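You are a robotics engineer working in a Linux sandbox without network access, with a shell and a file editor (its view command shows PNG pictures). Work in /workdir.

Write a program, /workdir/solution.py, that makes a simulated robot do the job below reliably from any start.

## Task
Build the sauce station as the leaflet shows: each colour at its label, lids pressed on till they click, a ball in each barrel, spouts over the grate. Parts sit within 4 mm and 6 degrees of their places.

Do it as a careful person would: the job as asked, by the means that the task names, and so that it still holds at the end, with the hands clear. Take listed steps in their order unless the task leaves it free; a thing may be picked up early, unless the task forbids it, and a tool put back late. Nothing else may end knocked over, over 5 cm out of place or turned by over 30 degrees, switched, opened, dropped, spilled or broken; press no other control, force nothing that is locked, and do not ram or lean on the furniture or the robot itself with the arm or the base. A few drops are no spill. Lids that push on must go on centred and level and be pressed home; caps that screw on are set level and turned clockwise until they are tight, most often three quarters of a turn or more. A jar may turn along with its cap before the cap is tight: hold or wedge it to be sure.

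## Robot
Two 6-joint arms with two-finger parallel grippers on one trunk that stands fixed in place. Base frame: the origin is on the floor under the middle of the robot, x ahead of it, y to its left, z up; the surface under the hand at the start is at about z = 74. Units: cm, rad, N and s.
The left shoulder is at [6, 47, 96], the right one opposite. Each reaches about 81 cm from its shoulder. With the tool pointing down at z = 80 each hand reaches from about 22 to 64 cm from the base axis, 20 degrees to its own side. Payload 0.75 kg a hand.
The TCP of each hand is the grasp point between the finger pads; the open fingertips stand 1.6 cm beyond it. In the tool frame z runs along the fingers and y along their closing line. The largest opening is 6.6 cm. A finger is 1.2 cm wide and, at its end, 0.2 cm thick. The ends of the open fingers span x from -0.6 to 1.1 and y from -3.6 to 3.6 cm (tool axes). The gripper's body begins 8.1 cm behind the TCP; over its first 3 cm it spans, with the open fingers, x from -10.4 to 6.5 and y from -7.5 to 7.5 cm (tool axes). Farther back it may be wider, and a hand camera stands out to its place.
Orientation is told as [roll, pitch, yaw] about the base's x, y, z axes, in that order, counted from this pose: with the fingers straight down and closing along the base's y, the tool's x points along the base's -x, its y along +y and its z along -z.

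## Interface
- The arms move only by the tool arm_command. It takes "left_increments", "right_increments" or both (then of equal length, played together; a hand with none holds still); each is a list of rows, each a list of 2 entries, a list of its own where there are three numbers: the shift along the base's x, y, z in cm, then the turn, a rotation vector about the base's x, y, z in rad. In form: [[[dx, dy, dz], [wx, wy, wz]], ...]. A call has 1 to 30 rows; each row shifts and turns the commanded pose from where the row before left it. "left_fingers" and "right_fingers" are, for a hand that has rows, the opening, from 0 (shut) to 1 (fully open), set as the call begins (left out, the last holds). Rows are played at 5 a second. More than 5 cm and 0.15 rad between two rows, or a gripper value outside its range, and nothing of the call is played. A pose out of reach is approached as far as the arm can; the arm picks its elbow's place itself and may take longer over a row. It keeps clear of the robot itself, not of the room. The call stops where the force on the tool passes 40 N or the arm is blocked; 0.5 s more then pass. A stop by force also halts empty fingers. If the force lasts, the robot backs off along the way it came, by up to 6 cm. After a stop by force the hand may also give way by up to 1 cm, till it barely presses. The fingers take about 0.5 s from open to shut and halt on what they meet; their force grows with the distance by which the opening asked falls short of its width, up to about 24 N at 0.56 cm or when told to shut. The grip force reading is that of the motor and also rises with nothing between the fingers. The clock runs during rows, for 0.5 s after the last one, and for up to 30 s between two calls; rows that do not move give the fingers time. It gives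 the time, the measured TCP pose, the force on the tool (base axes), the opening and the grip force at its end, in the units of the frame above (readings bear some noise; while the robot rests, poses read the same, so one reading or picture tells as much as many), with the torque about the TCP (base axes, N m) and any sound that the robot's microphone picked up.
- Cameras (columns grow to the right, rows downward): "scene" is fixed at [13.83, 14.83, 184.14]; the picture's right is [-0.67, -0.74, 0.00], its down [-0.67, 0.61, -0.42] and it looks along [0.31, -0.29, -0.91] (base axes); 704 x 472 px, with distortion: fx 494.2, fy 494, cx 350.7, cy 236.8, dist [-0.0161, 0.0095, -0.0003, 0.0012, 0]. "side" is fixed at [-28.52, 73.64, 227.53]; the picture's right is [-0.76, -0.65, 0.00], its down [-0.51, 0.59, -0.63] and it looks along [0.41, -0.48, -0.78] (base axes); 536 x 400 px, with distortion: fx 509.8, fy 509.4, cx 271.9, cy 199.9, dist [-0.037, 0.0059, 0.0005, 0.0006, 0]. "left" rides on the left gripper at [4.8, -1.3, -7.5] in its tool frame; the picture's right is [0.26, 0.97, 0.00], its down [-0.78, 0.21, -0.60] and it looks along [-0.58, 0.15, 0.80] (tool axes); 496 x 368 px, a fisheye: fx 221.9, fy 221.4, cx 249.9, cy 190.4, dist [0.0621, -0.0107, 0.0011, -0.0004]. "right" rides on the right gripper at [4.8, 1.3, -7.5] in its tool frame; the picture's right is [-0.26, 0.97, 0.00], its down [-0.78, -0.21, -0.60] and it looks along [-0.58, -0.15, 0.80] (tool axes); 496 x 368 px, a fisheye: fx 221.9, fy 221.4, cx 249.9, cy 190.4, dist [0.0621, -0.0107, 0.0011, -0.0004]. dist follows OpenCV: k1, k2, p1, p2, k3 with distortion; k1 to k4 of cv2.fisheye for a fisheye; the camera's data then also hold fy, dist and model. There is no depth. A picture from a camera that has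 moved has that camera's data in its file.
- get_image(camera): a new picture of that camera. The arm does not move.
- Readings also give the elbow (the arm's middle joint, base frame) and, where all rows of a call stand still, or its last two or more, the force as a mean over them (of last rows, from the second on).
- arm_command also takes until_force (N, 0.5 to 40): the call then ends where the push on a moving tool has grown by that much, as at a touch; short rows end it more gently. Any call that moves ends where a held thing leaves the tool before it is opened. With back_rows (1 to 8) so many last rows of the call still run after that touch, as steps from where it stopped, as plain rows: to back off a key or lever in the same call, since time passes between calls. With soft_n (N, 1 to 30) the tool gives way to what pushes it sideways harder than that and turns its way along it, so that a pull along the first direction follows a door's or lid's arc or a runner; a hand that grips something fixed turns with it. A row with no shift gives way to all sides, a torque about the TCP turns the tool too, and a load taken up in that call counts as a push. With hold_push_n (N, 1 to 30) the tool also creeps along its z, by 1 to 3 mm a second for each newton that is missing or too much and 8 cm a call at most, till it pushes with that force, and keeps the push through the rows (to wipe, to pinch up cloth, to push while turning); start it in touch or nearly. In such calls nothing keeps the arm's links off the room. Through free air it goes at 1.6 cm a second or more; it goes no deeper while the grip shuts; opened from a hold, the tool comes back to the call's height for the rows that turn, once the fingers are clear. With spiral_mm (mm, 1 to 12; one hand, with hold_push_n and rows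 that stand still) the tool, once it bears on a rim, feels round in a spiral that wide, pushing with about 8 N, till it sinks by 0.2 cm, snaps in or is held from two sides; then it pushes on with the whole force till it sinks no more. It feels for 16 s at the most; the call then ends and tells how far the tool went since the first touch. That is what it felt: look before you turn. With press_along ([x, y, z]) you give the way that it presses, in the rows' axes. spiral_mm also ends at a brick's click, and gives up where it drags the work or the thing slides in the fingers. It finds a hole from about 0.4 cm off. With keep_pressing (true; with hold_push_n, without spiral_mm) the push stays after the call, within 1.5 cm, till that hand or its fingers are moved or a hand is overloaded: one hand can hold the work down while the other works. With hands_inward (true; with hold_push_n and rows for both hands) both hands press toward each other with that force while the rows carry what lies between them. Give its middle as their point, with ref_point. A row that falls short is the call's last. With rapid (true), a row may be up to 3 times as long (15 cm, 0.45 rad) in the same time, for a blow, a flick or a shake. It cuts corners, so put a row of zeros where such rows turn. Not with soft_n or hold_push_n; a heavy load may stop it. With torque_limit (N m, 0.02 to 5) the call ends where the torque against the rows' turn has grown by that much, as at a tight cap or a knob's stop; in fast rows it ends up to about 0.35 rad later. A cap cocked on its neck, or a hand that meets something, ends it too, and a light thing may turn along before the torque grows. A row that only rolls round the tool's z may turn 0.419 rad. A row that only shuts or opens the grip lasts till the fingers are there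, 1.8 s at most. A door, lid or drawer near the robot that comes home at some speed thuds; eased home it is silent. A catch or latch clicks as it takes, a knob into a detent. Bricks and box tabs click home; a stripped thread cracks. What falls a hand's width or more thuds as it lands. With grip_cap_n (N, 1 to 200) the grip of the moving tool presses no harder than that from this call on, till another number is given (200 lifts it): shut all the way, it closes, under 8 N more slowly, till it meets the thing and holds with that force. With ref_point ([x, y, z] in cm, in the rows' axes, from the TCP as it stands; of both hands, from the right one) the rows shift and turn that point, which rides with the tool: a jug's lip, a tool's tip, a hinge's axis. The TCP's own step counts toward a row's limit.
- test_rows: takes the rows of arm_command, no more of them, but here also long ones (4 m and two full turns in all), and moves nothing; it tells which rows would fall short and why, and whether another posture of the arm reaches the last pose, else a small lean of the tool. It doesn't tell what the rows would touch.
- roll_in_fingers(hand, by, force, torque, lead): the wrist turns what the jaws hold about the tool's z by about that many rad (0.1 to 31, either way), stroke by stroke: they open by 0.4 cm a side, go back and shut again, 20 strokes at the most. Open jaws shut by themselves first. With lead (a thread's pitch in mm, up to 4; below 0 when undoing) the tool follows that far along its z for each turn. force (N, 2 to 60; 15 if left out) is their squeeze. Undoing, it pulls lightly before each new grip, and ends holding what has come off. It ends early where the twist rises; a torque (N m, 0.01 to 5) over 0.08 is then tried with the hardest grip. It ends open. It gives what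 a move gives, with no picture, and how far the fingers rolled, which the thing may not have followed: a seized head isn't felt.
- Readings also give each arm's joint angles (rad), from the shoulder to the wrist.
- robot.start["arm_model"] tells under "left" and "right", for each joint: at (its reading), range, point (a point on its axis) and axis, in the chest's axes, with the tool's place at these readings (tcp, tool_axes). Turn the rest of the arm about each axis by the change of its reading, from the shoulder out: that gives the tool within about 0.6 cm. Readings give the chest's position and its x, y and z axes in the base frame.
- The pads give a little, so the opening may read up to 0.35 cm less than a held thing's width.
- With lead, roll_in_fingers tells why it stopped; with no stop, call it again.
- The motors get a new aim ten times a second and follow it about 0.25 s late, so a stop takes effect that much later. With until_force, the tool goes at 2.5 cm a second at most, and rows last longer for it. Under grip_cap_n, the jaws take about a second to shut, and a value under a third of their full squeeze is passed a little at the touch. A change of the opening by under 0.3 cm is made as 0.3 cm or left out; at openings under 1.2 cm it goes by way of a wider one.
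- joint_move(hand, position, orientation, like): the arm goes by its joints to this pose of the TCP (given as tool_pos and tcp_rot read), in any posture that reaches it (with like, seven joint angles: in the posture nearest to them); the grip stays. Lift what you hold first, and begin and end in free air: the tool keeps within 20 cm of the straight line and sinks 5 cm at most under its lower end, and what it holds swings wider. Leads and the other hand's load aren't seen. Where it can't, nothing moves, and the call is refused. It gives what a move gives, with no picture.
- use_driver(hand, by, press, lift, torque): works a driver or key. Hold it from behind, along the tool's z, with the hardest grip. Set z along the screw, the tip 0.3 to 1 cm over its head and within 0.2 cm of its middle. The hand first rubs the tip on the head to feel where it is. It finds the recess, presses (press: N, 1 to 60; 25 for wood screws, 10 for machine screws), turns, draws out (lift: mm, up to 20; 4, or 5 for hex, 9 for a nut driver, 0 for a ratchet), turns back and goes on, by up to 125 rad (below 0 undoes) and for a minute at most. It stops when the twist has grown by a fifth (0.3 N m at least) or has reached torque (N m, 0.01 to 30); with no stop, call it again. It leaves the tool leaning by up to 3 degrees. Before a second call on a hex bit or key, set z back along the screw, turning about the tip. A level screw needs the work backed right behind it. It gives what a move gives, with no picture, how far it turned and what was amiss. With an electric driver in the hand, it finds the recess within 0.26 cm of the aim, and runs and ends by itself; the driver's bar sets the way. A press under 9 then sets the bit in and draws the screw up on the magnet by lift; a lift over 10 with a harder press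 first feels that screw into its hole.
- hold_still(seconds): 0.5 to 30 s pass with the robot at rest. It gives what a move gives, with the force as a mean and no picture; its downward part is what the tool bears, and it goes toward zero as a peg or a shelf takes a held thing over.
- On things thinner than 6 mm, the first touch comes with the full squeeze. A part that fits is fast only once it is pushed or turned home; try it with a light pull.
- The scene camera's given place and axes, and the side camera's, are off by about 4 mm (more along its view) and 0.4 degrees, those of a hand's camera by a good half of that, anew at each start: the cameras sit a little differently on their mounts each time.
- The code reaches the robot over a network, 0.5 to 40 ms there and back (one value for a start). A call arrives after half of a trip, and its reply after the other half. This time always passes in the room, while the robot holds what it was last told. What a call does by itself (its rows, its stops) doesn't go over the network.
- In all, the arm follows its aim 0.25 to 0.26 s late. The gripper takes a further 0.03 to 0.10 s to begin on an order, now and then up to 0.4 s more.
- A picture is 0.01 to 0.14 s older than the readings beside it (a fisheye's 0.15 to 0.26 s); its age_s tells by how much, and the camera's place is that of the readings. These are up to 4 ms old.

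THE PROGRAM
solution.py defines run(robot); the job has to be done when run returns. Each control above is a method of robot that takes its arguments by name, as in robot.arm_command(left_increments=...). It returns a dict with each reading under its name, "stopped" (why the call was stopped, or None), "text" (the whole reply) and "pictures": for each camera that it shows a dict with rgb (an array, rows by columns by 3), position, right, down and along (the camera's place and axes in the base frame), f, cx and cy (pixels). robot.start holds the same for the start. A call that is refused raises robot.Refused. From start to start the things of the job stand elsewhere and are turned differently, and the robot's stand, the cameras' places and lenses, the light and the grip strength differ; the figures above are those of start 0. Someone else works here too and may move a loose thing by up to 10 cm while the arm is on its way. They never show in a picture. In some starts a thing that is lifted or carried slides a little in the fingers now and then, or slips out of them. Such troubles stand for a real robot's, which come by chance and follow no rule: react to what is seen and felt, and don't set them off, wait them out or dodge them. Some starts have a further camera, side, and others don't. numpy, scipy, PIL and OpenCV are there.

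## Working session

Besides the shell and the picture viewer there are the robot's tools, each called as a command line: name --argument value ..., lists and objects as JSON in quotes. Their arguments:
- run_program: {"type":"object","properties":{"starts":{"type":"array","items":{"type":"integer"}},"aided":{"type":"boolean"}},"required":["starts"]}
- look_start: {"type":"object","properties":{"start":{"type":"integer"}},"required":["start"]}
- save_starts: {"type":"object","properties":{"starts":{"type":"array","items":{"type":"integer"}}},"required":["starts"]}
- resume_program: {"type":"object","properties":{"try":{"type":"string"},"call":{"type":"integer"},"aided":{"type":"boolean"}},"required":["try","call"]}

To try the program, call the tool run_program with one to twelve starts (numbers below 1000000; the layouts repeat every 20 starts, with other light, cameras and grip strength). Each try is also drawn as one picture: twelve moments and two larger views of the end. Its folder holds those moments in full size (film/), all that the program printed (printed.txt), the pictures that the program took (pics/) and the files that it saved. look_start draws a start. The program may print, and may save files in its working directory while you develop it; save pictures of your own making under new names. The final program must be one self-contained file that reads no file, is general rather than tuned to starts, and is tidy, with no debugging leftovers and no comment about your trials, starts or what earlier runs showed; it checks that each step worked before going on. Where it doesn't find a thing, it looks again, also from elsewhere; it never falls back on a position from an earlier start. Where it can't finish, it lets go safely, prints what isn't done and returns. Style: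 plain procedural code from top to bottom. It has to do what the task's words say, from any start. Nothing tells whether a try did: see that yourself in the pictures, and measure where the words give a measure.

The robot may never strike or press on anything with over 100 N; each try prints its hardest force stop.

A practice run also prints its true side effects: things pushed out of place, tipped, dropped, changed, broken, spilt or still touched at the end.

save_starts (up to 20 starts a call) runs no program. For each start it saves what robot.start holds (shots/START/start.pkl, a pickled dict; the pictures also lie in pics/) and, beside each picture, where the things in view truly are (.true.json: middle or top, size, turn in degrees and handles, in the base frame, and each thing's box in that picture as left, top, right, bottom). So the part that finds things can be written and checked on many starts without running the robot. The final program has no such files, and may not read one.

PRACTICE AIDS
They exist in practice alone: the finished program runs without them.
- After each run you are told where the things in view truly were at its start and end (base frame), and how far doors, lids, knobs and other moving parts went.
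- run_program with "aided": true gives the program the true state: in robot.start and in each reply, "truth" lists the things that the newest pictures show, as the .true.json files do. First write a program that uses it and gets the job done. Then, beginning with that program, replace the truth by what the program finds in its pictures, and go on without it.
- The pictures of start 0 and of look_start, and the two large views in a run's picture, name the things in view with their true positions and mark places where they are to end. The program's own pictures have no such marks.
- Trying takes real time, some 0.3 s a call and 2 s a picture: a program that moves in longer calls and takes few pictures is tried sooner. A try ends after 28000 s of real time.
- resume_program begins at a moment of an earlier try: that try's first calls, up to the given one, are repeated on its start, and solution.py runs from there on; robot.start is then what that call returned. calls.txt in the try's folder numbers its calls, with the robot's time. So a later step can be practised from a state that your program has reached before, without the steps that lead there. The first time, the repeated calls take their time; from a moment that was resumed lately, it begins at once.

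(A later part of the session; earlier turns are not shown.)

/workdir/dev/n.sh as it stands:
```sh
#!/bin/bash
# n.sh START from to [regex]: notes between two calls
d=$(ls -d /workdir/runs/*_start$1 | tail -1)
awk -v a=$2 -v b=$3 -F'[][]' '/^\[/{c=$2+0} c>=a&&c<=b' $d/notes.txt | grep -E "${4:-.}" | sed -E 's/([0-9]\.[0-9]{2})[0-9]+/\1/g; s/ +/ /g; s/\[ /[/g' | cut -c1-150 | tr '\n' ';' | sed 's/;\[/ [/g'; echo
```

run_program --starts '[200,201,203,205,206,210,211,212,214,216,217,219]'

```text
start 200: the program ran to its end; ended at 1383 s after 752 calls; force stops 0; side effects: none; picture: runs/023_start200/film.png
truly, at the start (base frame, cm): sauce station middle [50.4, -8.9, 77.3], turned -95.0 degrees; brown sauce jar middle [59.7, 12.4, 79.4], turned -93.0 degrees; pump barrel middle [44.5, -30.9, 80.4], turned -87.0 degrees; valve ball middle [41.5, 29.1, 75.2], turned -93.0 degrees; pump spring middle [37.0, -31.8, 76.6], turned -87.0 degrees; brown plunger middle [55.8, -43.6, 79.1], turned -87.0 degrees; yellow sauce jar middle [60.6, 29.8, 79.4], turned -93.0 degrees; pump barrel middle [44.8, -37.5, 80.4], turned -87.0 degrees; valve ball middle [41.2, 22.1, 75.2], turned -93.0 degrees; pump spring middle [37.4, -38.2, 76.6], turned -87.0 degrees; yellow plunger middle [55.1, -30.4, 79.1], turned -87.0 degrees; red sauce jar middle [60.1, 21.1, 79.4], turned -93.0 degrees; pump barrel middle [45.1, -44.1, 80.4], turned -87.0 degrees; valve ball middle [40.8, 15.1, 75.2], turned -93.0 degrees; pump spring middle [37.7, -44.5, 76.6], turned -87.0 degrees; red plunger middle [55.4, -37.0, 79.1], turned -87.0 degrees
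truly, at the end (base frame, cm): sauce station middle [39.4, -6.2, 77.3], turned -87.0 degrees; brown sauce jar middle [42.2, 2.5, 80.2], turned -108.0 degrees; pump barrel middle [42.2, 2.5, 82.4], turned -76.0 degrees; valve ball middle [42.3, 2.4, 78.4], turned -112.0 degrees; pump spring middle [42.2, 2.5, 88.9], turned -118.0 degrees; brown plunger middle [39.3, 2.3, 88.4], turned -86.0 degrees; yellow sauce jar middle [42.6, -6.0, 80.2], turned -137.0 degrees; pump barrel middle [42.6, -6.1, 82.4], turned -58.0 degrees; valve ball middle [42.6, -6.1, 78.4], turned -126.0 degrees; pump spring middle [42.7, -6.1, 88.9], turned -63.0 degrees; yellow plunger middle [39.6, -6.2, 88.4], turned -87.0 degrees; red sauce jar middle [43.1, -14.7, 80.2], turned -157.0 degrees; pump barrel middle [43.1, -14.7, 82.4], turned -47.0 degrees; valve ball middle [43.1, -14.8, 78.4], turned -125.0 degrees; pump spring middle [43.2, -14.7, 88.9], turned -52.0 degrees; red plunger middle [40.1, -14.8, 88.4], turned -87.0 degrees
The sauce station is built.
calls 752 real 1371 cpu 156

start 201: the program ran to its end; ended at 1470 s after 822 calls; force stops 0; side effects: none; picture: runs/023_start201/film.png
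truly, at the start (base frame, cm): sauce station middle [43.6, -4.4, 77.3], turned -88.0 degrees; brown sauce jar middle [53.8, 17.5, 79.4], turned -90.0 degrees; pump barrel middle [40.7, -24.7, 80.4], turned -87.0 degrees; valve ball middle [34.8, 33.2, 75.2], turned -90.0 degrees; pump spring middle [33.2, -25.7, 76.6], turned -87.0 degrees; brown plunger middle [52.0, -37.3, 79.1], turned -87.0 degrees; yellow sauce jar middle [53.8, 34.9, 79.4], turned -90.0 degrees; pump barrel middle [41.0, -31.3, 80.4], turned -87.0 degrees; valve ball middle [34.8, 26.2, 75.2], turned -90.0 degrees; pump spring middle [33.5, -32.1, 76.6], turned -87.0 degrees; yellow plunger middle [51.3, -24.1, 79.1], turned -87.0 degrees; red sauce jar middle [53.8, 26.2, 79.4], turned -90.0 degrees; pump barrel middle [41.4, -37.9, 80.4], turned -87.0 degrees; valve ball middle [34.8, 19.2, 75.2], turned -90.0 degrees; pump spring middle [33.9, -38.4, 76.6], turned -87.0 degrees; red plunger middle [51.6, -30.7, 79.1], turned -87.0 degrees
truly, at the end (base frame, cm): sauce station middle [37.1, -3.9, 77.3], turned -86.0 degrees; brown sauce jar middle [39.7, 4.9, 80.2], turned -115.0 degrees; pump barrel middle [40.4, -3.8, 82.4], turned -65.0 degrees; pump spring middle [39.8, 4.9, 88.9], turned -122.0 degrees; brown plunger middle [36.8, 4.6, 88.4], turned -85.0 degrees; yellow sauce jar middle [40.3, -3.8, 80.2], turned -134.0 degrees; pump barrel middle [39.8, 4.9, 82.4], turned -27.0 degrees; pump spring middle [40.5, -3.7, 88.9], turned -62.0 degrees; yellow plunger middle [37.3, -4.0, 88.4], turned -86.0 degrees; red sauce jar middle [40.9, -12.2, 80.2], turned -76.0 degrees; pump barrel middle [41.0, -12.3, 82.5], turned -59.0 degrees; pump spring middle [41.1, -12.4, 89.0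], turned -56.0 degrees; red plunger middle [37.9, -12.4, 88.5], turned -87.0 degrees; drip grate middle [32.5, -4.4, 76.1], turned 94.0 degrees; brown pump lid middle [39.7, 4.9, 85.4], turned 159.0 degrees; yellow pump lid middle [40.3, -3.8, 85.4], turned 85.0 degrees
mishap 76 grate row 5 (right hand): the held thing left the tool
The sauce station is built.
calls 822 real 1377 cpu 170

start 203: the program ran to its end; ended at 1421 s after 772 calls; force stops 0; side effects: none; picture: runs/023_start203/film.png
truly, at the start (base frame, cm): sauce station middle [53.5, -4.0, 77.3], turned 84.0 degrees; brown sauce jar middle [60.5, 18.4, 79.4], turned -90.0 degrees; pump barrel middle [44.9, -24.5, 80.4], turned -90.0 degrees; valve ball middle [41.5, 34.1, 75.2], turned -90.0 degrees; pump spring middle [37.4, -25.0, 76.6], turned -90.0 degrees; brown plunger middle [55.6, -37.6, 79.1], turned -90.0 degrees; yellow sauce jar middle [60.5, 35.8, 79.4], turned -90.0 degrees; pump barrel middle [45.0, -31.1, 80.4], turned -90.0 degrees; valve ball middle [41.5, 27.1, 75.2], turned -90.0 degrees; pump spring middle [37.5, -31.4, 76.6], turned -90.0 degrees; yellow plunger middle [55.5, -24.4, 79.1], turned -90.0 degrees; red sauce jar middle [60.5, 27.1, 79.4], turned -90.0 degrees; pump barrel middle [45.0, -37.7, 80.4], turned -90.0 degrees; valve ball middle [41.5, 20.1, 75.2], turned -90.0 degrees; pump spring middle [37.5, -37.8, 76.6], turned -90.0 degrees; red plunger middle [55.6, -31.0, 79.1], turned -90.0 degrees
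truly, at the end (base frame, cm): sauce station middle [44.7, -5.1, 77.3], turned -4.0 degrees; brown sauce jar middle [36.4, -1.5, 80.2], turned -113.0 degrees; pump barrel middle [45.0, -2.0, 82.4], turned -74.0 degrees; valve ball middle [36.4, -1.4, 78.4], turned -121.0 degrees; pump spring middle [53.4, -2.4, 89.0], turned -130.0 degrees; brown plunger middle [36.2, -4.4, 88.4], turned -4.0 degrees; yellow sauce jar middle [45.0, -2.0, 80.2], turned -135.0 degrees; pump barrel middle [53.4, -2.5, 82.5], turned -104.0 degrees; valve ball middle [53.4, -2.5, 78.5], turned -101.0 degrees; pump spring middle [45.0, -2.0, 88.9], turned -111.0 degrees; yellow plunger middle [44.8, -5.0, 88.4], turned -4.0 degrees; red sauce jar middle [53.5, -2.5, 80.2], turned -62.0 degrees; pump barrel middle [36.4, -1.5, 82.4], turned -45.0 degrees; valve ball middle [45.0, -1.9, 78.4], turned -103.0 degrees; pump spring middle [36.4, -1.4, 88.9], turned -46.0 degrees; red plunger middle [53.2, -5.5, 88.5], turned -4.0 degrees
The sauce station is built.
calls 772 real 1364 cpu 155

start 205: the program ran to its end; ended at 583 s after 209 calls; force stops 0; side effects: none; picture: runs/023_start205/film.png
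truly, at the start (base frame, cm): sauce station middle [57.2, -2.6, 77.3], turned -90.0 degrees; brown sauce jar middle [66.8, 18.2, 79.4], turned -89.0 degrees; pump barrel middle [55.0, -21.5, 80.4], turned -88.0 degrees; valve ball middle [47.5, 33.6, 75.2], turned -89.0 degrees; pump spring middle [47.6, -22.2, 76.6], turned -88.0 degrees; brown plunger middle [66.0, -34.4, 79.1], turned -88.0 degrees; yellow sauce jar middle [66.5, 35.6, 79.4], turned -89.0 degrees; pump barrel middle [55.2, -28.1, 80.4], turned -88.0 degrees; valve ball middle [47.7, 26.6, 75.2], turned -89.0 degrees; pump spring middle [47.7, -28.6, 76.6], turned -88.0 degrees; yellow plunger middle [65.7, -21.2, 79.1], turned -88.0 degrees; red sauce jar middle [66.7, 26.9, 79.4], turned -89.0 degrees; pump barrel middle [55.4, -34.7, 80.4], turned -88.0 degrees; valve ball middle [47.8, 19.6, 75.2], turned -89.0 degrees; pump spring middle [47.9, -35.0, 76.6], turned -88.0 degrees; red plunger middle [65.8, -27.8, 79.1], turned -88.0 degrees
truly, at the end (base frame, cm): sauce station middle [48.9, -4.4, 77.3], turned -86.0 degrees; brown sauce jar middle [66.8, 18.2, 79.4], turned -89.0 degrees; pump barrel middle [55.0, -21.1, 80.4], turned -87.0 degrees; valve ball middle [47.5, 33.6, 75.2], turned -89.0 degrees; pump spring middle [47.5, -21.8, 76.6], turned -88.0 degrees; brown plunger middle [66.0, -33.7, 79.0], turned -93.0 degrees; yellow sauce jar middle [66.5, 35.6, 79.4], turned -89.0 degrees; pump barrel middle [55.2, -27.7, 80.4], turned -89.0 degrees; valve ball middle [47.7, 26.6, 75.2], turned -89.0 degrees; pump spring middle [47.7, -28.2, 76.6], turned -88.0 degrees; yellow plunger middle [65.5, -20.5, 79.0], turned -92.0 degrees; red sauce jar middle [66.7, 26.9, 79.4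], turned -89.0 degrees; pump barrel middle [55.4, -34.3, 80.4], turned -89.0 degrees; valve ball middle [47.8, 19.6, 75.2], turned -89.0 degrees; pump spring middle [47.9, -34.5, 76.6], turned -88.0 degrees; red plunger middle [65.8, -27.4, 79.0], turned -88.0 degrees
mishap 80 jar 1 the jar is out of reach
mishap 88 jar 1 the jar is out of reach
mishap 97 jar 1 the jar is out of reach
mishap 106 jar 1 the jar is out of reach
mishap 121 jar 1 the jar is not where it was
mishap 134 jar 1 the jar is out of reach
mishap 143 jar 1 the jar is out of reach
mishap 154 jar 1 the jar is not where it was
mishap 166 jar 1 the jar is not where it was
mishap 180 jar 1 the jar is not where it was
mishap 193 jar 1 the jar is not where it was
mishap 205 jar 1 the jar is not where it was
Stopped because the jar is not where it was. Steps not done: jar, lid, barrel, ball, spring, plunger.
calls 209 real 504 cpu 113

start 206: the program ran to its end; ended at 1403 s after 791 calls; force stops 0; side effects: none; picture: runs/023_start206/film.png
truly, at the start (base frame, cm): sauce station middle [48.7, -9.1, 77.3], turned -86.0 degrees; brown sauce jar middle [59.0, 11.9, 79.4], turned -95.0 degrees; pump barrel middle [49.5, -30.2, 80.4], turned -96.0 degrees; valve ball middle [41.3, 29.0, 75.2], turned -95.0 degrees; pump spring middle [42.0, -29.9, 76.6], turned -96.0 degrees; brown plunger middle [58.8, -44.4, 79.1], turned -96.0 degrees; yellow sauce jar middle [60.3, 29.2, 79.4], turned -95.0 degrees; pump barrel middle [48.9, -36.7, 80.4], turned -96.0 degrees; valve ball middle [40.7, 22.1, 75.2], turned -95.0 degrees; pump spring middle [41.4, -36.3, 76.6], turned -96.0 degrees; yellow plunger middle [60.1, -31.2, 79.1], turned -96.0 degrees; red sauce jar middle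 [59.7, 20.6, 79.4], turned -95.0 degrees; pump barrel middle [48.2, -43.3, 80.4], turned -96.0 degrees; valve ball middle [40.2, 15.1, 75.2], turned -95.0 degrees; pump spring middle [40.8, -42.7, 76.6], turned -96.0 degrees; red plunger middle [59.5, -37.8, 79.1], turned -96.0 degrees
truly, at the end (base frame, cm): sauce station middle [41.7, -6.9, 77.3], turned -89.0 degrees; brown sauce jar middle [44.8, 1.9, 80.2], turned -108.0 degrees; pump barrel middle [45.1, -15.4, 82.5], turned -79.0 degrees; pump spring middle [44.7, 1.9, 88.9], turned -113.0 degrees; brown plunger middle [41.8, 1.9, 88.4], turned -88.0 degrees; yellow sauce jar middle [44.9, -6.7, 80.2], turned -119.0 degrees; pump barrel middle [44.8, 2.0, 82.4], turned -81.0 degrees; pump spring middle [44.9, -6.8, 88.9], turned -82.0 degrees; yellow plunger middle [41.9, -6.8, 88.4], turned -88.0 degrees; red sauce jar middle [45.1, -15.3, 80.2], turned -148.0 degrees; pump barrel middle [44.9, -6.7, 82.4], turned -59.0 degrees; pump spring middle [45.2, -15.3, 89.0], turned -62.0 degrees; red plunger middle [42.1, -15.4, 88.5], turned -88.0 degrees; drip grate middle [37.0, -7.0, 76.1], turned 91.0 degrees; brown pump lid middle [44.8, 1.9, 85.4], turned 72.0 degrees; yellow pump lid middle [44.9, -6.7, 85.4], turned 102.0 degrees
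mishap 135 jar 1 the jar does not go in
The sauce station is built.
calls 791 real 1335 cpu 162

start 210: the program ran to its end; ended at 1299 s after 703 calls; force stops 0; side effects: none; picture: runs/023_start210/film.png
truly, at the start (base frame, cm): sauce station middle [43.7, -4.5, 77.3], turned -86.0 degrees; brown sauce jar middle [48.8, 17.5, 79.4], turned -90.0 degrees; pump barrel middle [37.1, -25.5, 80.4], turned -84.0 degrees; valve ball middle [29.8, 33.2, 75.2], turned -90.0 degrees; pump spring middle [29.7, -26.8, 76.6], turned -84.0 degrees; brown plunger middle [49.1, -37.4, 79.1], turned -84.0 degrees; yellow sauce jar middle [48.8, 34.9, 79.4], turned -90.0 degrees; pump barrel middle [37.8, -32.0, 80.4], turned -84.0 degrees; valve ball middle [29.8, 26.2, 75.2], turned -90.0 degrees; pump spring middle [30.4, -33.2, 76.6], turned -84.0 degrees; yellow plunger middle [47.6, -24.3, 79.1], turned -84.0 degrees; red sauce jar middle [48.8, 26.2, 79.4], turned -90.0 degrees; pump barrel middle [38.5, -38.6, 80.4], turned -84.0 degrees; valve ball middle [29.8, 19.2, 75.2], turned -90.0 degrees; pump spring middle [31.1, -39.5, 76.6], turned -84.0 degrees; red plunger middle [48.4, -30.9, 79.1], turned -84.0 degrees
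truly, at the end (base frame, cm): sauce station middle [36.4, -2.6, 77.3], turned -85.0 degrees; brown sauce jar middle [38.8, 6.2, 80.2], turned -104.0 degrees; pump barrel middle [40.4, -10.9, 82.4], turned -74.0 degrees; valve ball middle [38.8, 6.3, 78.4], turned -99.0 degrees; pump spring middle [38.9, 6.3, 88.9], turned -118.0 degrees; brown plunger middle [35.8, 6.0, 88.4], turned -83.0 degrees; yellow sauce jar middle [39.6, -2.3, 80.2], turned -125.0 degrees; pump barrel middle [38.8, 6.3, 82.4], turned -83.0 degrees; valve ball middle [39.5, -2.3, 78.4], turned -103.0 degrees; pump spring middle [39.6, -2.3, 88.9], turned -66.0 degrees; yellow plunger middle [36.6, -2.6, 88.4], turned -85.0 degrees; red sauce jar middle [40.5, -10.9, 80.2], turned -85.0 degrees; pump barrel middle [39.5, -2.4, 82.4], turned -47.0 degrees; valve ball middle [40.4, -10.9, 78.4], turned -109.0 degrees; pump spring middle [40.3, -10.8, 88.9], turned -55.0 degrees; red plunger middle [37.4, -11.1, 88.4], turned -85.0 degrees
The sauce station is built.
calls 703 real 1230 cpu 150

start 211: the program ran to its end; ended at 1338 s after 742 calls; force stops 0; side effects: none; picture: runs/023_start211/film.png
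truly, at the start (base frame, cm): sauce station middle [41.3, -3.7, 77.3], turned -96.0 degrees; brown sauce jar middle [56.2, 17.2, 79.4], turned -91.0 degrees; pump barrel middle [42.5, -26.6, 80.4], turned -97.0 degrees; valve ball middle [37.4, 33.1, 75.2], turned -91.0 degrees; pump spring middle [35.0, -26.2, 76.6], turned -97.0 degrees; brown plunger middle [51.4, -41.1, 79.1], turned -97.0 degrees; yellow sauce jar middle [56.4, 34.6, 79.4], turned -91.0 degrees; pump barrel middle [41.6, -33.2, 80.4], turned -97.0 degrees; valve ball middle [37.3, 26.1, 75.2], turned -91.0 degrees; pump spring middle [34.2, -32.6, 76.6], turned -97.0 degrees; yellow plunger middle [53.0, -28.0, 79.1], turned -97.0 degrees; red sauce jar middle [56.3, 25.9, 79.4], turned -91.0 degrees; pump barrel middle [40.8, -39.7, 80.4], turned -97.0 degrees; valve ball middle [37.3, 19.1, 75.2], turned -91.0 degrees; pump spring middle [33.4, -38.9, 76.6], turned -97.0 degrees; red plunger middle [52.2, -34.5, 79.1], turned -97.0 degrees
truly, at the end (base frame, cm): sauce station middle [38.6, -3.0, 77.3], turned -84.0 degrees; brown sauce jar middle [40.9, 5.8, 80.2], turned -105.0 degrees; pump barrel middle [42.7, -11.2, 82.4], turned -86.0 degrees; pump spring middle [40.8, 5.9, 88.9], turned -126.0 degrees; brown plunger middle [37.9, 5.6, 88.4], turned -83.0 degrees; yellow sauce jar middle [41.8, -2.7, 80.2], turned -134.0 degrees; pump barrel middle [40.9, 5.9, 82.4], turned -95.0 degrees; pump spring middle [41.7, -2.6, 88.9], turned -65.0 degrees; yellow plunger middle [38.7, -2.9, 88.4], turned -84.0 degrees; red sauce jar middle [42.6, -11.3, 80.2], turned -74.0 degrees; pump barrel middle [41.8, -2.6, 82.4], turned -53.0 degrees; pump spring middle [42.7, -11.1, 88.9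], turned -72.0 degrees; red plunger middle [39.6, -11.4, 88.4], turned -85.0 degrees; drip grate middle [33.9, -3.4, 76.1], turned 96.0 degrees; brown pump lid middle [40.9, 5.8, 85.4], turned 66.0 degrees; yellow pump lid middle [41.8, -2.7, 85.4], turned 86.0 degrees
The sauce station is built.
calls 742 real 1310 cpu 153

start 212: the program ran to its end; ended at 1493 s after 850 calls; force stops 0; side effects: none; picture: runs/023_start212/film.png
truly, at the start (base frame, cm): sauce station middle [45.9, -3.9, 77.3], turned -93.0 degrees; brown sauce jar middle [57.7, 19.0, 79.4], turned -87.0 degrees; pump barrel middle [45.4, -24.0, 80.4], turned -93.0 degrees; valve ball middle [38.0, 33.7, 75.2], turned -87.0 degrees; pump spring middle [37.8, -24.1, 76.6], turned -93.0 degrees; brown plunger middle [55.2, -37.8, 79.1], turned -93.0 degrees; yellow sauce jar middle [56.8, 36.4, 79.4], turned -87.0 degrees; pump barrel middle [45.0, -30.6, 80.4], turned -93.0 degrees; valve ball middle [38.3, 26.7, 75.2], turned -87.0 degrees; pump spring middle [37.5, -30.5, 76.6], turned -93.0 degrees; yellow plunger middle [56.0, -24.7, 79.1], turned -93.0 degrees; red sauce jar middle [57.3, 27.7, 79.4], turned -87.0 degrees; pump barrel middle [44.6, -37.2, 80.4], turned -93.0 degrees; valve ball middle [38.7, 19.8, 75.2], turned -87.0 degrees; pump spring middle [37.1, -36.9, 76.6], turned -93.0 degrees; red plunger middle [55.6, -31.2, 79.1], turned -93.0 degrees
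truly, at the end (base frame, cm): sauce station middle [40.9, -2.2, 77.3], turned -80.0 degrees; brown sauce jar middle [42.7, 6.9, 80.2], turned -108.0 degrees; pump barrel middle [42.8, 6.9, 82.4], turned -101.0 degrees; valve ball middle [42.8, 6.9, 78.4], turned -120.0 degrees; pump spring middle [42.8, 6.9, 88.9], turned -115.0 degrees; brown plunger middle [39.7, 6.4, 88.4], turned -80.0 degrees; yellow sauce jar middle [44.1, -1.7, 80.2], turned -130.0 degrees; pump barrel middle [44.1, -1.6, 82.4], turned -68.0 degrees; valve ball middle [44.1, -1.7, 78.4], turned -104.0 degrees; pump spring middle [44.1, -1.6, 88.9], turned -113.0 degrees; yellow plunger middle [41.1, -2.1, 88.4], turned -80.0 degrees; red sauce jar middle [45.5, -10.1, 80.2], turned -66.0 degrees; pump barrel middle [45.6, -10.1, 82.4], turned -59.0 degrees; valve ball middle [45.5, -10.2, 78.4], turned -85.0 degrees; pump spring middle [45.7, -10.1, 88.9], turned -72.0 degrees; red plunger middle [42.6, -10.6, 88.4], turned -80.0 degrees
mishap 422 barrel 2 the barrel is not where it was
mishap 588 ball 0 the ball does not go in
The sauce station is built.
calls 850 real 1458 cpu 173

start 214: the program ran to its end; ended at 1403 s after 778 calls; force stops 0; side effects: none; picture: runs/023_start214/film.png
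truly, at the start (base frame, cm): sauce station middle [49.7, -3.6, 77.3], turned 37.0 degrees; brown sauce jar middle [53.8, 17.5, 79.4], turned -90.0 degrees; pump barrel middle [39.7, -26.1, 80.4], turned -92.0 degrees; valve ball middle [34.8, 33.2, 75.2], turned -90.0 degrees; pump spring middle [32.2, -26.4, 76.6], turned -92.0 degrees; brown plunger middle [50.0, -39.6, 79.1], turned -92.0 degrees; yellow sauce jar middle [53.8, 34.9, 79.4], turned -90.0 degrees; pump barrel middle [39.5, -32.7, 80.4], turned -92.0 degrees; valve ball middle [34.8, 26.2, 75.2], turned -90.0 degrees; pump spring middle [32.0, -32.8, 76.6], turned -92.0 degrees; yellow plunger middle [50.4, -26.4, 79.1], turned -92.0 degrees; red sauce jar middle [53.8, 26.2, 79.4], turned -90.0 degrees; pump barrel middle [39.3, -39.3, 80.4], turned -92.0 degrees; valve ball middle [34.8, 19.2, 75.2], turned -90.0 degrees; pump spring middle [31.8, -39.2, 76.6], turned -92.0 degrees; red plunger middle [50.2, -33.0, 79.1], turned -92.0 degrees
truly, at the end (base frame, cm): sauce station middle [40.5, -2.0, 77.3], turned -3.0 degrees; brown sauce jar middle [32.2, 1.6, 80.2], turned -122.0 degrees; pump barrel middle [40.8, 1.1, 82.4], turned -68.0 degrees; valve ball middle [32.1, 1.7, 78.4], turned -124.0 degrees; pump spring middle [49.4, 0.6, 89.0], turned -123.0 degrees; brown plunger middle [32.0, -1.3, 88.4], turned -4.0 degrees; yellow sauce jar middle [40.7, 1.1, 80.2], turned -132.0 degrees; pump barrel middle [49.4, 0.5, 82.5], turned -108.0 degrees; valve ball middle [49.5, 0.5, 78.5], turned -109.0 degrees; pump spring middle [40.8, 1.2, 88.9], turned -117.0 degrees; yellow plunger middle [40.6, -1.8, 88.4], turned -3.0 degrees; red sauce jar middle [49.4, 0.5, 80.2], turned -73.0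 degrees; pump barrel middle [32.2, 1.6, 82.4], turned -42.0 degrees; valve ball middle [40.8, 1.2, 78.4], turned -105.0 degrees; pump spring middle [32.2, 1.7, 88.9], turned -50.0 degrees; red plunger middle [49.3, -2.6, 88.5], turned -4.0 degrees
mishap 458 ball 2 the ball is not where it was
The sauce station is built.
calls 778 real 1302 cpu 157

start 216: the program ran to its end; ended at 1544 s after 839 calls; force stops 0; side effects: none; picture: runs/023_start216/film.png
truly, at the start (base frame, cm): sauce station middle [51.6, 2.5, 77.3], turned 178.0 degrees; brown sauce jar middle [55.0, 18.1, 79.4], turned -88.0 degrees; pump barrel middle [45.5, -24.2, 80.4], turned -91.0 degrees; valve ball middle [35.4, 33.1, 75.2], turned -88.0 degrees; pump spring middle [38.0, -24.6, 76.6], turned -91.0 degrees; brown plunger middle [55.9, -37.6, 79.1], turned -91.0 degrees; yellow sauce jar middle [54.3, 35.5, 79.4], turned -88.0 degrees; pump barrel middle [45.4, -30.8, 80.4], turned -91.0 degrees; valve ball middle [35.7, 26.1, 75.2], turned -88.0 degrees; pump spring middle [37.9, -31.0, 76.6], turned -91.0 degrees; yellow plunger middle [56.1, -24.4, 79.1], turned -91.0 degrees; red sauce jar middle [54.7, 26.8, 79.4], turned -88.0 degrees; pump barrel middle [42.6, -38.5, 80.4], turned -174.0 degrees; valve ball middle [35.9, 19.2, 75.2], turned -88.0 degrees; pump spring middle [37.7, -37.4, 76.6], turned -91.0 degrees; red plunger middle [56.0, -31.0, 79.1], turned -91.0 degrees
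truly, at the end (base frame, cm): sauce station middle [38.6, -3.2, 77.3], turned -82.0 degrees; brown sauce jar middle [40.6, 5.8, 80.2], turned -109.0 degrees; pump barrel middle [41.7, -2.7, 82.4], turned -72.0 degrees; valve ball middle [40.4, 5.7, 78.4], turned -112.0 degrees; pump spring middle [40.5, 5.8, 88.9], turned -130.0 degrees; brown plunger middle [37.5, 5.3, 88.4], turned -80.0 degrees; yellow sauce jar middle [41.7, -2.8, 80.2], turned -132.0 degrees; pump barrel middle [40.5, 5.8, 82.4], turned -92.0 degrees; valve ball middle [41.7, -2.7, 78.4], turned -104.0 degrees; pump spring middle [41.7, -2.7, 88.8], turned -61.0 degrees; yellow plunger middle [38.7, -3.2, 88.3], turned -81.0 degrees; red sauce jar middle [43.0, -11.3, 80.2], turned -82.0 degrees; pump barrel middle [43.0, -11.4, 82.4], turned -136.0 degrees; valve ball middle [43.0, -11.4, 78.4], turned -117.0 degrees; pump spring middle [43.0, -11.4, 88.9], turned -55.0 degrees; red plunger middle [40.0, -11.8, 88.4], turned -82.0 degrees
mishap 267 lid 0 the lid is not where it was
mishap 470 barrel 2 the barrel is not where it was
The sauce station is built.
calls 839 real 1462 cpu 180

start 217: the program ran to its end; ended at 1466 s after 798 calls; force stops 0; side effects: none; picture: runs/023_start217/film.png
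truly, at the start (base frame, cm): sauce station middle [49.6, -2.9, 77.3], turned 14.0 degrees; brown sauce jar middle [54.0, 17.8, 79.4], turned -91.0 degrees; pump barrel middle [42.3, -22.7, 80.4], turned -89.0 degrees; valve ball middle [35.3, 33.9, 75.2], turned -91.0 degrees; pump spring middle [34.8, -23.4, 76.6], turned -89.0 degrees; brown plunger middle [53.2, -35.7, 79.1], turned -89.0 degrees; yellow sauce jar middle [54.4, 35.2, 79.4], turned -91.0 degrees; pump barrel middle [42.4, -29.3, 80.4], turned -89.0 degrees; valve ball middle [35.2, 26.9, 75.2], turned -91.0 degrees; pump spring middle [34.9, -29.8, 76.6], turned -89.0 degrees; yellow plunger middle [52.9, -22.5, 79.1], turned -89.0 degrees; red sauce jar middle [54.2, 26.5, 79.4], turned -91.0 degrees; pump barrel middle [42.5, -35.9, 80.4], turned -89.0 degrees; valve ball middle [35.1, 19.9, 75.2], turned -91.0 degrees; pump spring middle [35.0, -36.2, 76.6], turned -89.0 degrees; red plunger middle [53.0, -29.1, 79.1], turned -89.0 degrees
truly, at the end (base frame, cm): sauce station middle [45.6, -4.3, 77.3], turned -5.0 degrees; brown sauce jar middle [37.2, -0.3, 80.2], turned -114.0 degrees; pump barrel middle [45.9, -1.2, 82.4], turned -65.0 degrees; pump spring middle [54.5, -1.8, 88.9], turned -132.0 degrees; brown plunger middle [37.0, -3.2, 88.4], turned -5.0 degrees; yellow sauce jar middle [45.9, -1.2, 80.2], turned -136.0 degrees; pump barrel middle [54.5, -1.9, 82.4], turned -35.0 degrees; pump spring middle [46.0, -1.3, 88.9], turned -124.0 degrees; yellow plunger middle [45.6, -4.1, 88.4], turned -6.0 degrees; red sauce jar middle [54.5, -2.0, 80.2], turned -66.0 degrees; pump barrel middle [37.2, -0.2, 82.4], turned -55.0 degrees; pump spring middle [37.2, -0.1, 88.9],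 turned -58.0 degrees; red plunger middle [54.2, -4.9, 88.4], turned -6.0 degrees; drip grate middle [45.0, -8.9, 76.1], turned -6.0 degrees; brown pump lid middle [37.2, -0.3, 85.4], turned -123.0 degrees; yellow pump lid middle [45.9, -1.2, 85.4], turned 114.0 degrees
mishap 464 ball 1 the ball is not where it was
The sauce station is built.
calls 798 real 1375 cpu 162

start 219: the program ran to its end; ended at 1327 s after 735 calls; force stops 0; side effects: none; picture: runs/023_start219/film.png
truly, at the start (base frame, cm): sauce station middle [55.5, -3.9, 77.3], turned -44.0 degrees; brown sauce jar middle [58.8, 17.5, 79.4], turned -90.0 degrees; pump barrel middle [47.7, -25.0, 80.4], turned -87.0 degrees; valve ball middle [39.8, 33.2, 75.2], turned -90.0 degrees; pump spring middle [40.2, -25.9, 76.6], turned -87.0 degrees; brown plunger middle [59.0, -37.6, 79.1], turned -87.0 degrees; yellow sauce jar middle [58.8, 34.9, 79.4], turned -90.0 degrees; pump barrel middle [48.0, -31.6, 80.4], turned -87.0 degrees; valve ball middle [39.8, 26.2, 75.2], turned -90.0 degrees; pump spring middle [40.6, -32.3, 76.6], turned -87.0 degrees; yellow plunger middle [58.3, -24.4, 79.1], turned -87.0 degrees; red sauce jar middle [58.8, 26.2, 79.4], turned -90.0 degrees; pump barrel middle [48.4, -38.2, 80.4], turned -87.0 degrees; valve ball middle [39.8, 19.2, 75.2], turned -90.0 degrees; pump spring middle [40.9, -38.6, 76.6], turned -87.0 degrees; red plunger middle [58.6, -31.0, 79.1], turned -87.0 degrees
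truly, at the end (base frame, cm): sauce station middle [47.6, -2.2, 77.3], turned -31.0 degrees; brown sauce jar middle [41.8, 4.9, 80.2], turned -110.0 degrees; pump barrel middle [41.9, 4.9, 82.4], turned -30.0 degrees; valve ball middle [41.9, 4.9, 78.4], turned -120.0 degrees; pump spring middle [56.7, -3.7, 88.9], turned -125.0 degrees; brown plunger middle [40.3, 2.3, 88.4], turned -31.0 degrees; yellow sauce jar middle [49.2, 0.5, 80.2], turned -130.0 degrees; pump barrel middle [49.2, 0.6, 82.4], turned -90.0 degrees; valve ball middle [49.2, 0.6, 78.4], turned -110.0 degrees; pump spring middle [49.2, 0.7, 88.9], turned -106.0 degrees; yellow plunger middle [47.7, -2.0, 88.4], turned -31.0 degrees; red sauce jar middle [56.6, -3.9, 80.2], turned -73.0 degrees; pump barrel middle [56.6, -3.8, 82.4], turned -92.0 degrees; valve ball middle [56.6, -3.7, 78.4], turned -106.0 degrees; pump spring middle [41.8, 4.9, 88.9], turned -94.0 degrees; red plunger middle [55.0, -6.4, 88.4], turned -31.0 degrees
The sauce station is built.
calls 735 real 1269 cpu 151
```

```bash
cd /workdir; dev/n.sh 205 0 125; ls runs | grep -E "start(5|25|45|65|85|105|125|145|165|185)$"
```

```text
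[6] search jar tray scene camera [0.96 0.96 0.96 0.96] [49.34 25.58 74. ] [6] search pump tray scene camera [0.59 0.59 0.59 0.59] [56.39 -29.18 74. ] [6] search station scene camera [0.81 0.81 0.81 0.81] [58.34 -3.6 74. ] [8] missing lid 0 -0.01 [8] search lid 0 left camera [0.9 0.9 0.9 0.9] [59.95 36.2 74.42] [13] slots 10.13 [15] slots 4.56 [19] station 0.81 (57.6-3.1j) -89.97 [22] astray right {'station': 0.07} 0.71 [25] drag 1.67 [0.08 -0.19 0.03] [-6. 0. -8.] [20.5 13.1 -3.1] [26] drag 3.34 [-0.67 0.52 -0.01] [-8.34 1.82 -8. ] [24.4 10.4 -2.3] [27] drag 5.01 [-0.89 0.69 -0.17] [-11.48 4.24 -8. ] [8.5 -7. -3.1] [28] drag 6.69 [-0.95 0.53 0.12] [-14.8 6.11 -8. ] [32.5 7.1 10.1] [29] drag 8.36 [-1.31 0.56 0.04] [-19.38 8.08 -8. ] [20.7 -4.1 7.1] [30] drag 10.03 [-1.11 0.64 0.2 ] [-23.29 10.31 -8. ] [16.3 -11.1 6.6] [31] drag 11.7 [0.1 -0.27 0.04] [-22.95 9.38 -8. ] [29.7 1.8 -2.5] [32] dragged right 4 (-10+0j) 0.3 [-10.51 0.5 -0.11] (50.1-3.6j) -90.41 [35] astray right {'station': 0.23} 0. [35] search station right camera [0.8 0.8 0.8 0.8] [49.56 -4.77 73.99] [35] station 0.81 (49.6-4.8j) -86.35 [35] slid 9.78 [35] {0: 'brown', 1: 'yellow', 2: 'red'} [39] plan grate right 12.44 5.05 [39] tight route right -1.74 [4.82 1.72] {} [43] slots 10.89 [43] slots 10.67 [43] slots 10.91 [43] slots 10.96 [43] slots 10.56 [43] slots 10.93 [43] slots 11.79 [43] slots 10.64 [43] slots 11.08 [43] slots 11.76 [43] slots 10.91 [43] search grate right camera [0.82 0.82 0.82 0.78] [58.73 -42.37 74.4 ] [43] before grate 0.82 [43] slots 10.89 [45] slots 10.66 [45] before grate 0.8 [45] slots 10.66 [46] down [0.07 -0.05 0.12] [46] at grip [-0.06 -0.05 -0.13] [47] grip grate 4.96 [49] lifted grate 0.87 4.96 [49] place grate 1 4.49 180. [56] align [-0.16 -0.35 0.8 ] [-2.43 0.83 -0.32] [0.67, 0.68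] [0.72, 0.76] [56] slots 0.07 [56] slots 14.89 [63] align [0.18 0.05 -0.31] [-0.32 0.03 0.22] [0.69, 0.66] [0.7, 0.77] [63] slots 0.27 [63] slots 12.62 [68] align [-0.01 -0.02 -0.11] [-0.08 -0.23 -0.27] [0.71, 0.7] [0.72, 0.76] [68] slots 0.27 [68] slots 13.01 [70] lowered 0.23 [-0.09 -0.1 -0.24] 16.02 [74] inspect grate left 0.85 [74] slots 0.73 [75] inspect grate right 0.85 [75] slots 16.48 [75] placed grate [-0.21 -0.13 -0.05] 0.45 179.86 [80] plan jar 1 left inf 0. [80] plan jar 1 right inf 0. [80] MISHAP jar 1 the jar is out of reach [88] search jar 1 left camera [0.69 0.68 0.42 0.42] [67.24 26.61 74.37] [88] plan jar 1 left inf 0. [88] plan jar 1 right inf 0. [88] MISHAP jar 1 the jar is out of reach [97] search jar 1 left camera [0.71 0.7 0.53 0.41] [67.18 26.62 74.34] [97] plan jar 1 left inf 0. [97] plan jar 1 right inf 0. [97] MISHAP jar 1 the jar is out of reach [106] search jar 1 left camera [0.73 0.73 0.55 0.54] [72.71 38.63 77.08] [106] plan jar 1 left inf 110. [106] plan jar 1 right inf 110. [106] MISHAP jar 1 the jar is out of reach [115] missing jar 1 0. [115] search jar 1 left camera [0.14 0.14 0.14 0.13] [77.19 41.4 73.97] [115] search jar 1 left camera [0.46 0.4 0.39 0.38] [86.74 37.77 76.75] [117] missing jar 1 -0.01 [117] search jar 1 left camera [0.27 0.26 0.25 0.2 ] [69.3 39.45 74.35] [117] search jar 1 left camera [0.68 0.51 0.44 0.44] [77.33 46.38 76.79] [117] plan jar 1 left 9.7 60. [121] astray left {'jar tray': 0.17} 0.31 [121] missing jar 1 0. [121] search jar 1 left camera [0.14 0.11 0.1 0.08] [68.55 43.91 73.93] [121] before jar 1 0. [121] MISHAP jar 1 the jar is not where it was;
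007_start5
018_start165
```

View /workdir/runs/023_start205/film.png

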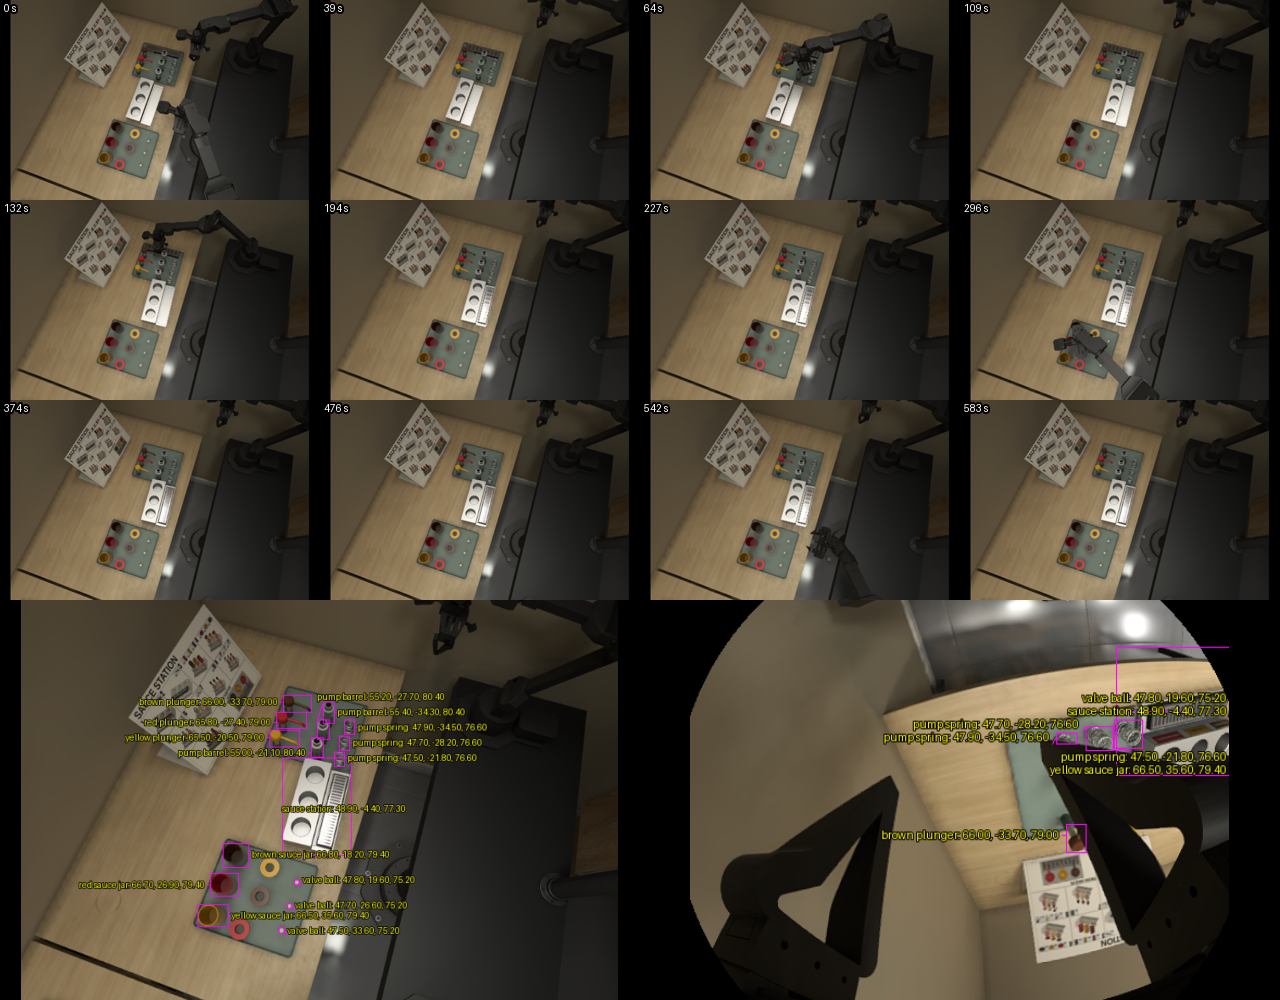

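```bash
cd /workdir && dev/n.sh 165 0 900 "dragged|slid|station 0|plan|place |MISHAP|tight"; echo; for d in runs/023_* runs/022_* ; do echo -n "${d: -3}: "; grep -h "slid" $d/notes.txt | tr '\n' ' '; grep -h " station 0\." $d/notes.txt | tail -1 | sed -E 's/([0-9]\.[0-9]{2})[0-9]+/\1/g' | tr '\n' ' '; grep -h "plan " $d/notes.txt | awk '{k=substr($3,1,3); c=($3=="grate")?$5:$6; t=($3=="grate")?$6:$7; if(c>m[k]){m[k]=c;tt[k]=t}} END{for(k in m) printf "%s %.1f/%d ",k,m[k],tt[k]}'; echo; done
```

```text
[20] station 0.75 (57-2.2j) -89.45 [34] dragged right 4 (-10+0j) 0.3 [-10.42 0.18 -0.04] (46.7-2.1j) -89.99 [37] station 0.73 (46.6-2.8j) -86.84 [37] slid 8.92 [37] plan grate right 12.66 5.05 [52] place grate 1 4. [80] plan jar 1 left 6.27 50. [90] place jar 1 2 0.77 [114] plan jar 0 left 3.03 30. [123] place jar 0 1 0.01 [152] plan jar 2 left 3.01 30. [161] place jar 2 0 0. [178] plan lid 0 left 8.6 50. [178] tight route left -0.09 [2.64 4.25] {} [188] place lid 0 2 2.83 [221] plan lid 2 left 6.65 30. [230] place lid 2 1 2.59 [262] plan lid 1 left 6.27 15. [271] place lid 1 0 2.52 [295] plan barrel 2 right 4.54 40. [304] place barrel 2 0 1.78 [327] plan barrel 0 right 3.64 30. [336] place barrel 0 1 1.63 [356] plan barrel 1 right 3.32 15. [368] place barrel 1 2 1.76 [443] plan ball 2 left 4.61 0. [456] place ball 2 2 3.44 [482] plan ball 1 left 4.09 0. [492] place ball 1 1 2.82 [512] plan ball 0 left 3.72 0. [523] place ball 0 0 2.25 [544] plan spring 0 right 2.25 40. [554] place spring 0 0 0.27 [579] plan spring 1 right 1.85 20. [590] place spring 1 1 0.21 [620] plan spring 2 right 1.5 10. [630] place spring 2 2 0.07 [646] plan plunger 2 right 5.12 45. [655] place plunger 2 0 2.45 [677] plan plunger 0 right 5.48 40. [686] place plunger 0 1 3.85 [708] plan plunger 1 right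 4.03 25. [722] place plunger 1 2 2.72;

200: [64] slid 2.58 [64] station 0.8 (39.4-6.2j) -87.61 jar 5.3/45 lid 7.7/45 plu 4.8/15 bal 4.5/0 spr 2.2/20 gra 13.3/10 bar 3.8/25 
201: [60] slid 0.22 [60] station 0.76 (37.4-3.9j) -85.9 jar 3.9/40 lid 7.5/35 plu 5.2/30 bal 4.3/0 spr 2.1/20 gra 12.7/5 bar 3.8/25 
203: [88] slid 0.43 [88] station 0.72 (44.6-4.7j) -3.46 jar 3.7/35 lid 7.3/35 plu 6.6/50 bal 4.2/0 spr 2.1/30 gra 12.7/10 bar 4.2/35 
205: [35] slid 9.78 [35] station 0.81 (49.6-4.8j) -86.35 jar 0.0/0 gra 12.4/5 
206: [61] slid 4.28 [61] station 0.78 (41.6-6.6j) -88.59 jar 6.7/50 lid 8.3/50 plu 5.1/15 bal 4.7/0 spr 2.0/25 gra 12.5/5 bar 3.8/25 
210: [36] slid 0.03 [36] station 0.79 (36.6-2.5j) -84.19 jar 3.6/35 lid 7.7/30 plu 5.1/20 bal 4.2/0 spr 2.2/25 gra 12.7/5 bar 4.0/30 
211: [35] slid 0.32 [35] station 0.8 (38.9-3.5j) -85.1 jar 4.1/40 lid 7.5/35 plu 6.2/30 bal 4.4/0 spr 2.2/25 gra 11.9/5 bar 4.0/30 
212: [52] slid 0.3 [52] station 0.7 (41.1-2.2j) -81.09 jar 4.1/40 lid 7.7/40 plu 5.5/35 bal 4.3/0 spr 2.2/30 gra 12.4/5 bar 4.1/35 
214: [55] slid 0. [55] station 0.74 (41-1.7j) -3.32 jar 3.3/25 lid 7.0/20 plu 7.5/45 bal 3.9/0 spr 2.2/30 gra 13.2/5 bar 4.2/35 
216: [100] slid 0.25 [100] station 0.75 (38.8-3.4j) -82.59 jar 4.0/40 lid 7.6/35 plu 5.1/30 bal 4.2/0 spr 2.1/25 gra 7.6/0 bar 4.0/30 
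217: [65] slid 0.1 [65] station 0.65 (45.4-4.7j) -5.38 jar 4.0/35 lid 7.5/35 plu 6.8/50 bal 4.3/0 spr 2.3/35 gra 12.3/5 bar 4.3/35 
219: [37] slid 3.09 [37] station 0.75 (47.5-1.7j) -29.86 jar 5.1/40 lid 7.9/40 plu 7.2/40 bal 4.5/0 spr 2.2/35 gra 13.6/5 bar 4.3/40 
160: [52] slid 2.79 [52] station 0.76 (39.5-6.1j) -89.31 jar 5.3/45 lid 7.7/45 plu 5.1/30 bal 4.5/0 spr 2.2/20 gra 13.4/5 bar 3.8/25 
162: [205] slid 4.28 [205] station 0.71 (42.1-6.6j) -88.44 jar 6.2/50 lid 8.8/50 plu 5.2/30 bal 4.5/0 spr 2.1/25 gra 13.2/15 bar 4.0/30 
164: [113] slid 0.99 [113] station 0.74 (46.6-4.3j) -0.69 jar 3.9/40 lid 7.3/35 plu 7.7/55 bal 4.3/0 spr 2.3/35 gra 13.4/5 bar 4.3/40 
167: [106] slid 0.01 [106] station 0.71 (44-5.3j) -5.95 jar 3.8/35 lid 7.3/35 plu 0.0/0 bal 4.3/0 spr 2.2/30 gra 13.1/5 bar 4.0/30 
168: [49] slid 0.12 [49] station 0.78 (40.1-2.3j) -83.34 jar 4.0/40 lid 7.9/35 plu 5.9/35 bal 4.3/0 spr 2.3/30 gra 12.6/5 bar 4.2/35 
169: [187] slid 0.15 [187] station 0.69 (44.1-6.7j) -1.84 jar 4.0/35 lid 7.5/40 plu 7.7/30 bal 4.3/0 spr 2.2/25 gra 7.5/0 bar 4.0/30 
173: [133] slid 0.12 [133] station 0.71 (40.7-8.9j) -5.92 jar 4.0/35 lid 7.5/35 plu 6.2/20 bal 4.2/0 spr 2.5/20 gra 12.4/5 bar 3.6/20 
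175: [117] slid 0.21 [117] station 0.77 (39.5-3j) -83.93 jar 4.1/35 lid 7.5/35 plu 5.6/25 bal 4.3/0 spr 2.1/25 gra 12.2/5 bar 3.9/30 
```

```bash
cd /workdir && cat tmp/t3.py; ls dev tmp | tr '\n' ' '; sed -n 60,100p dev/tools.py
```

```text
from mock import *
install(); lib.survey=lambda r:look_(r,0); lib.bring_station_near=lambda r:True; b=lib.begin; lib.begin=lambda s:None
def note(*a):
    if a[0]=='plan': print(f'{a[1][:2]}{a[1][-1]} {a[2][0]}{a[3]:.1f}/{a[4]:.0f}',end=' ')
    if a[0] in('tight route','no viewpoint'): print(*[np.round(x,2) if not isinstance(x,(str,dict)) else x for x in a],end=' | ')
lib.note=note
for a in sys.argv[1:]:
    a=eval(a); layout(*a); print(a)
    m=Mock(); m.start=None; t=time.time(); run(m); print(round(time.time()-t),STAT)
dev: ba.py ba2.py base0.py calls.py cases.py crop.py dims.py ed.py fit0.py geo.py harness.py heard.py kin.py lib.py mock.py mont.py moves.py n.sh see.py slips.py t9.py tools.py verify.py x_bore.py x_drop.py x_far.py x_noise.py x_slide.py x_survey.py  tmp: a.png b.png b1.py b2.py b3.py ba.pkl ba2.pkl bore015.pkl bore017.pkl bore018.pkl cases.py e1.py e2.py e3.py e4.py e60.py e61.py lag.pkl o1.txt o2.txt s1.py s2.py s3.py s4.py sc0.png sc12.png sc16.png sc4.png sc8.png src_021 src_022 src_023 src_before_lying t1.py t10.py t11.py t2.py t20.py t21.py t22.py t23.py t24.py t25.py t26.py t27.py t28.py t29.py t3.py t30.py t31.py t32.py t33.py t34.py t35.py t36.py t37.py t38.py t39.py t4.py t40.py t41.py t5.py t6.py t60.py t7.py t8.py t9.py v0_0.png v0_1.png v0_10.png v0_11.png v0_12.png v0_13.png v0_14.png v0_15.png v0_16.png v0_17.png v0_18.png v0_19.png v0_2.png v0_20.png v0_21.png v0_22.png v0_23.png v0_24.png v0_25.png v0_26.png v0_27.png v0_28.png v0_29.png v0_3.png v0_30.png v0_31.png v0_32.png v0_33.png v0_34.png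 v0_35.png v0_36.png v0_37.png v0_4.png v0_5.png v0_6.png v0_7.png v0_8.png v0_9.png v1_0.png v1_1.png v1_10.png v1_11.png v1_12.png v1_13.png v1_14.png v1_15.png v1_16.png v1_17.png v1_18.png v1_19.png v1_2.png v1_20.png v1_21.png v1_22.png v1_23.png v1_24.png v1_25.png v1_26.png v1_27.png v1_28.png v1_29.png v1_3.png v1_30.png v1_31.png v1_32.png v1_33.png v1_34.png v1_35.png v1_36.png v1_37.png v1_38.png v1_39.png v1_4.png v1_40.png v1_5.png v1_6.png v1_7.png v1_8.png v1_9.png w0.png w1.png w10.png w11.png w12.png w13.png w14.png w15.png w2.png w3.png w4.png w5.png w6.png w7.png w8.png w9.png             for h in HANDS:
                d=40*np.linalg.norm(ARMS[h]['joints']-old[h])
                if d>.05: renew_slack(h,d)
        else:
            v=picture(L,e)
            if first and truth: from_truth(e['reply']['truth'])
            first=False; t=time.time(); v['report']=observe(v); v['dt']=time.time()-t
            if each: each(v,e)
def loadold(run,s):
    O=pickle.load(open(f'/workdir/runs/{run}_start{s}/log.pkl','rb')); T=json.load(open(f'/workdir/shots/{s}/pics/000_scene.true.json'))['things']; log=[]
    fs=sorted((f for f in glob.glob(f'/workdir/runs/{run}_start{s}/pics/*.png') if '/000_' not in f),key=lambda f:int(os.path.basename(f).split('_')[0]))
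    for i,(tag,c,r,rd) in enumerate(O):
        log+=[dict(name='arm_command',reply=rd),dict(name='get_image',call=int(os.path.basename(fs[i])[:3]),args=dict(camera=c),file=fs[i],reply=dict(truth=T,pictures={c:{k:v for k,v in r['pictures'][c].items() if k!='rgb'}}))]
    return dict(log=log,start=pickle.load(open(f'/workdir/shots/{s}/start.pkl','rb')))
def setdim(**k):
    for n,v in k.items(): setattr(lib,n,v)
    SHAPES.update(lib.make_shapes())
```

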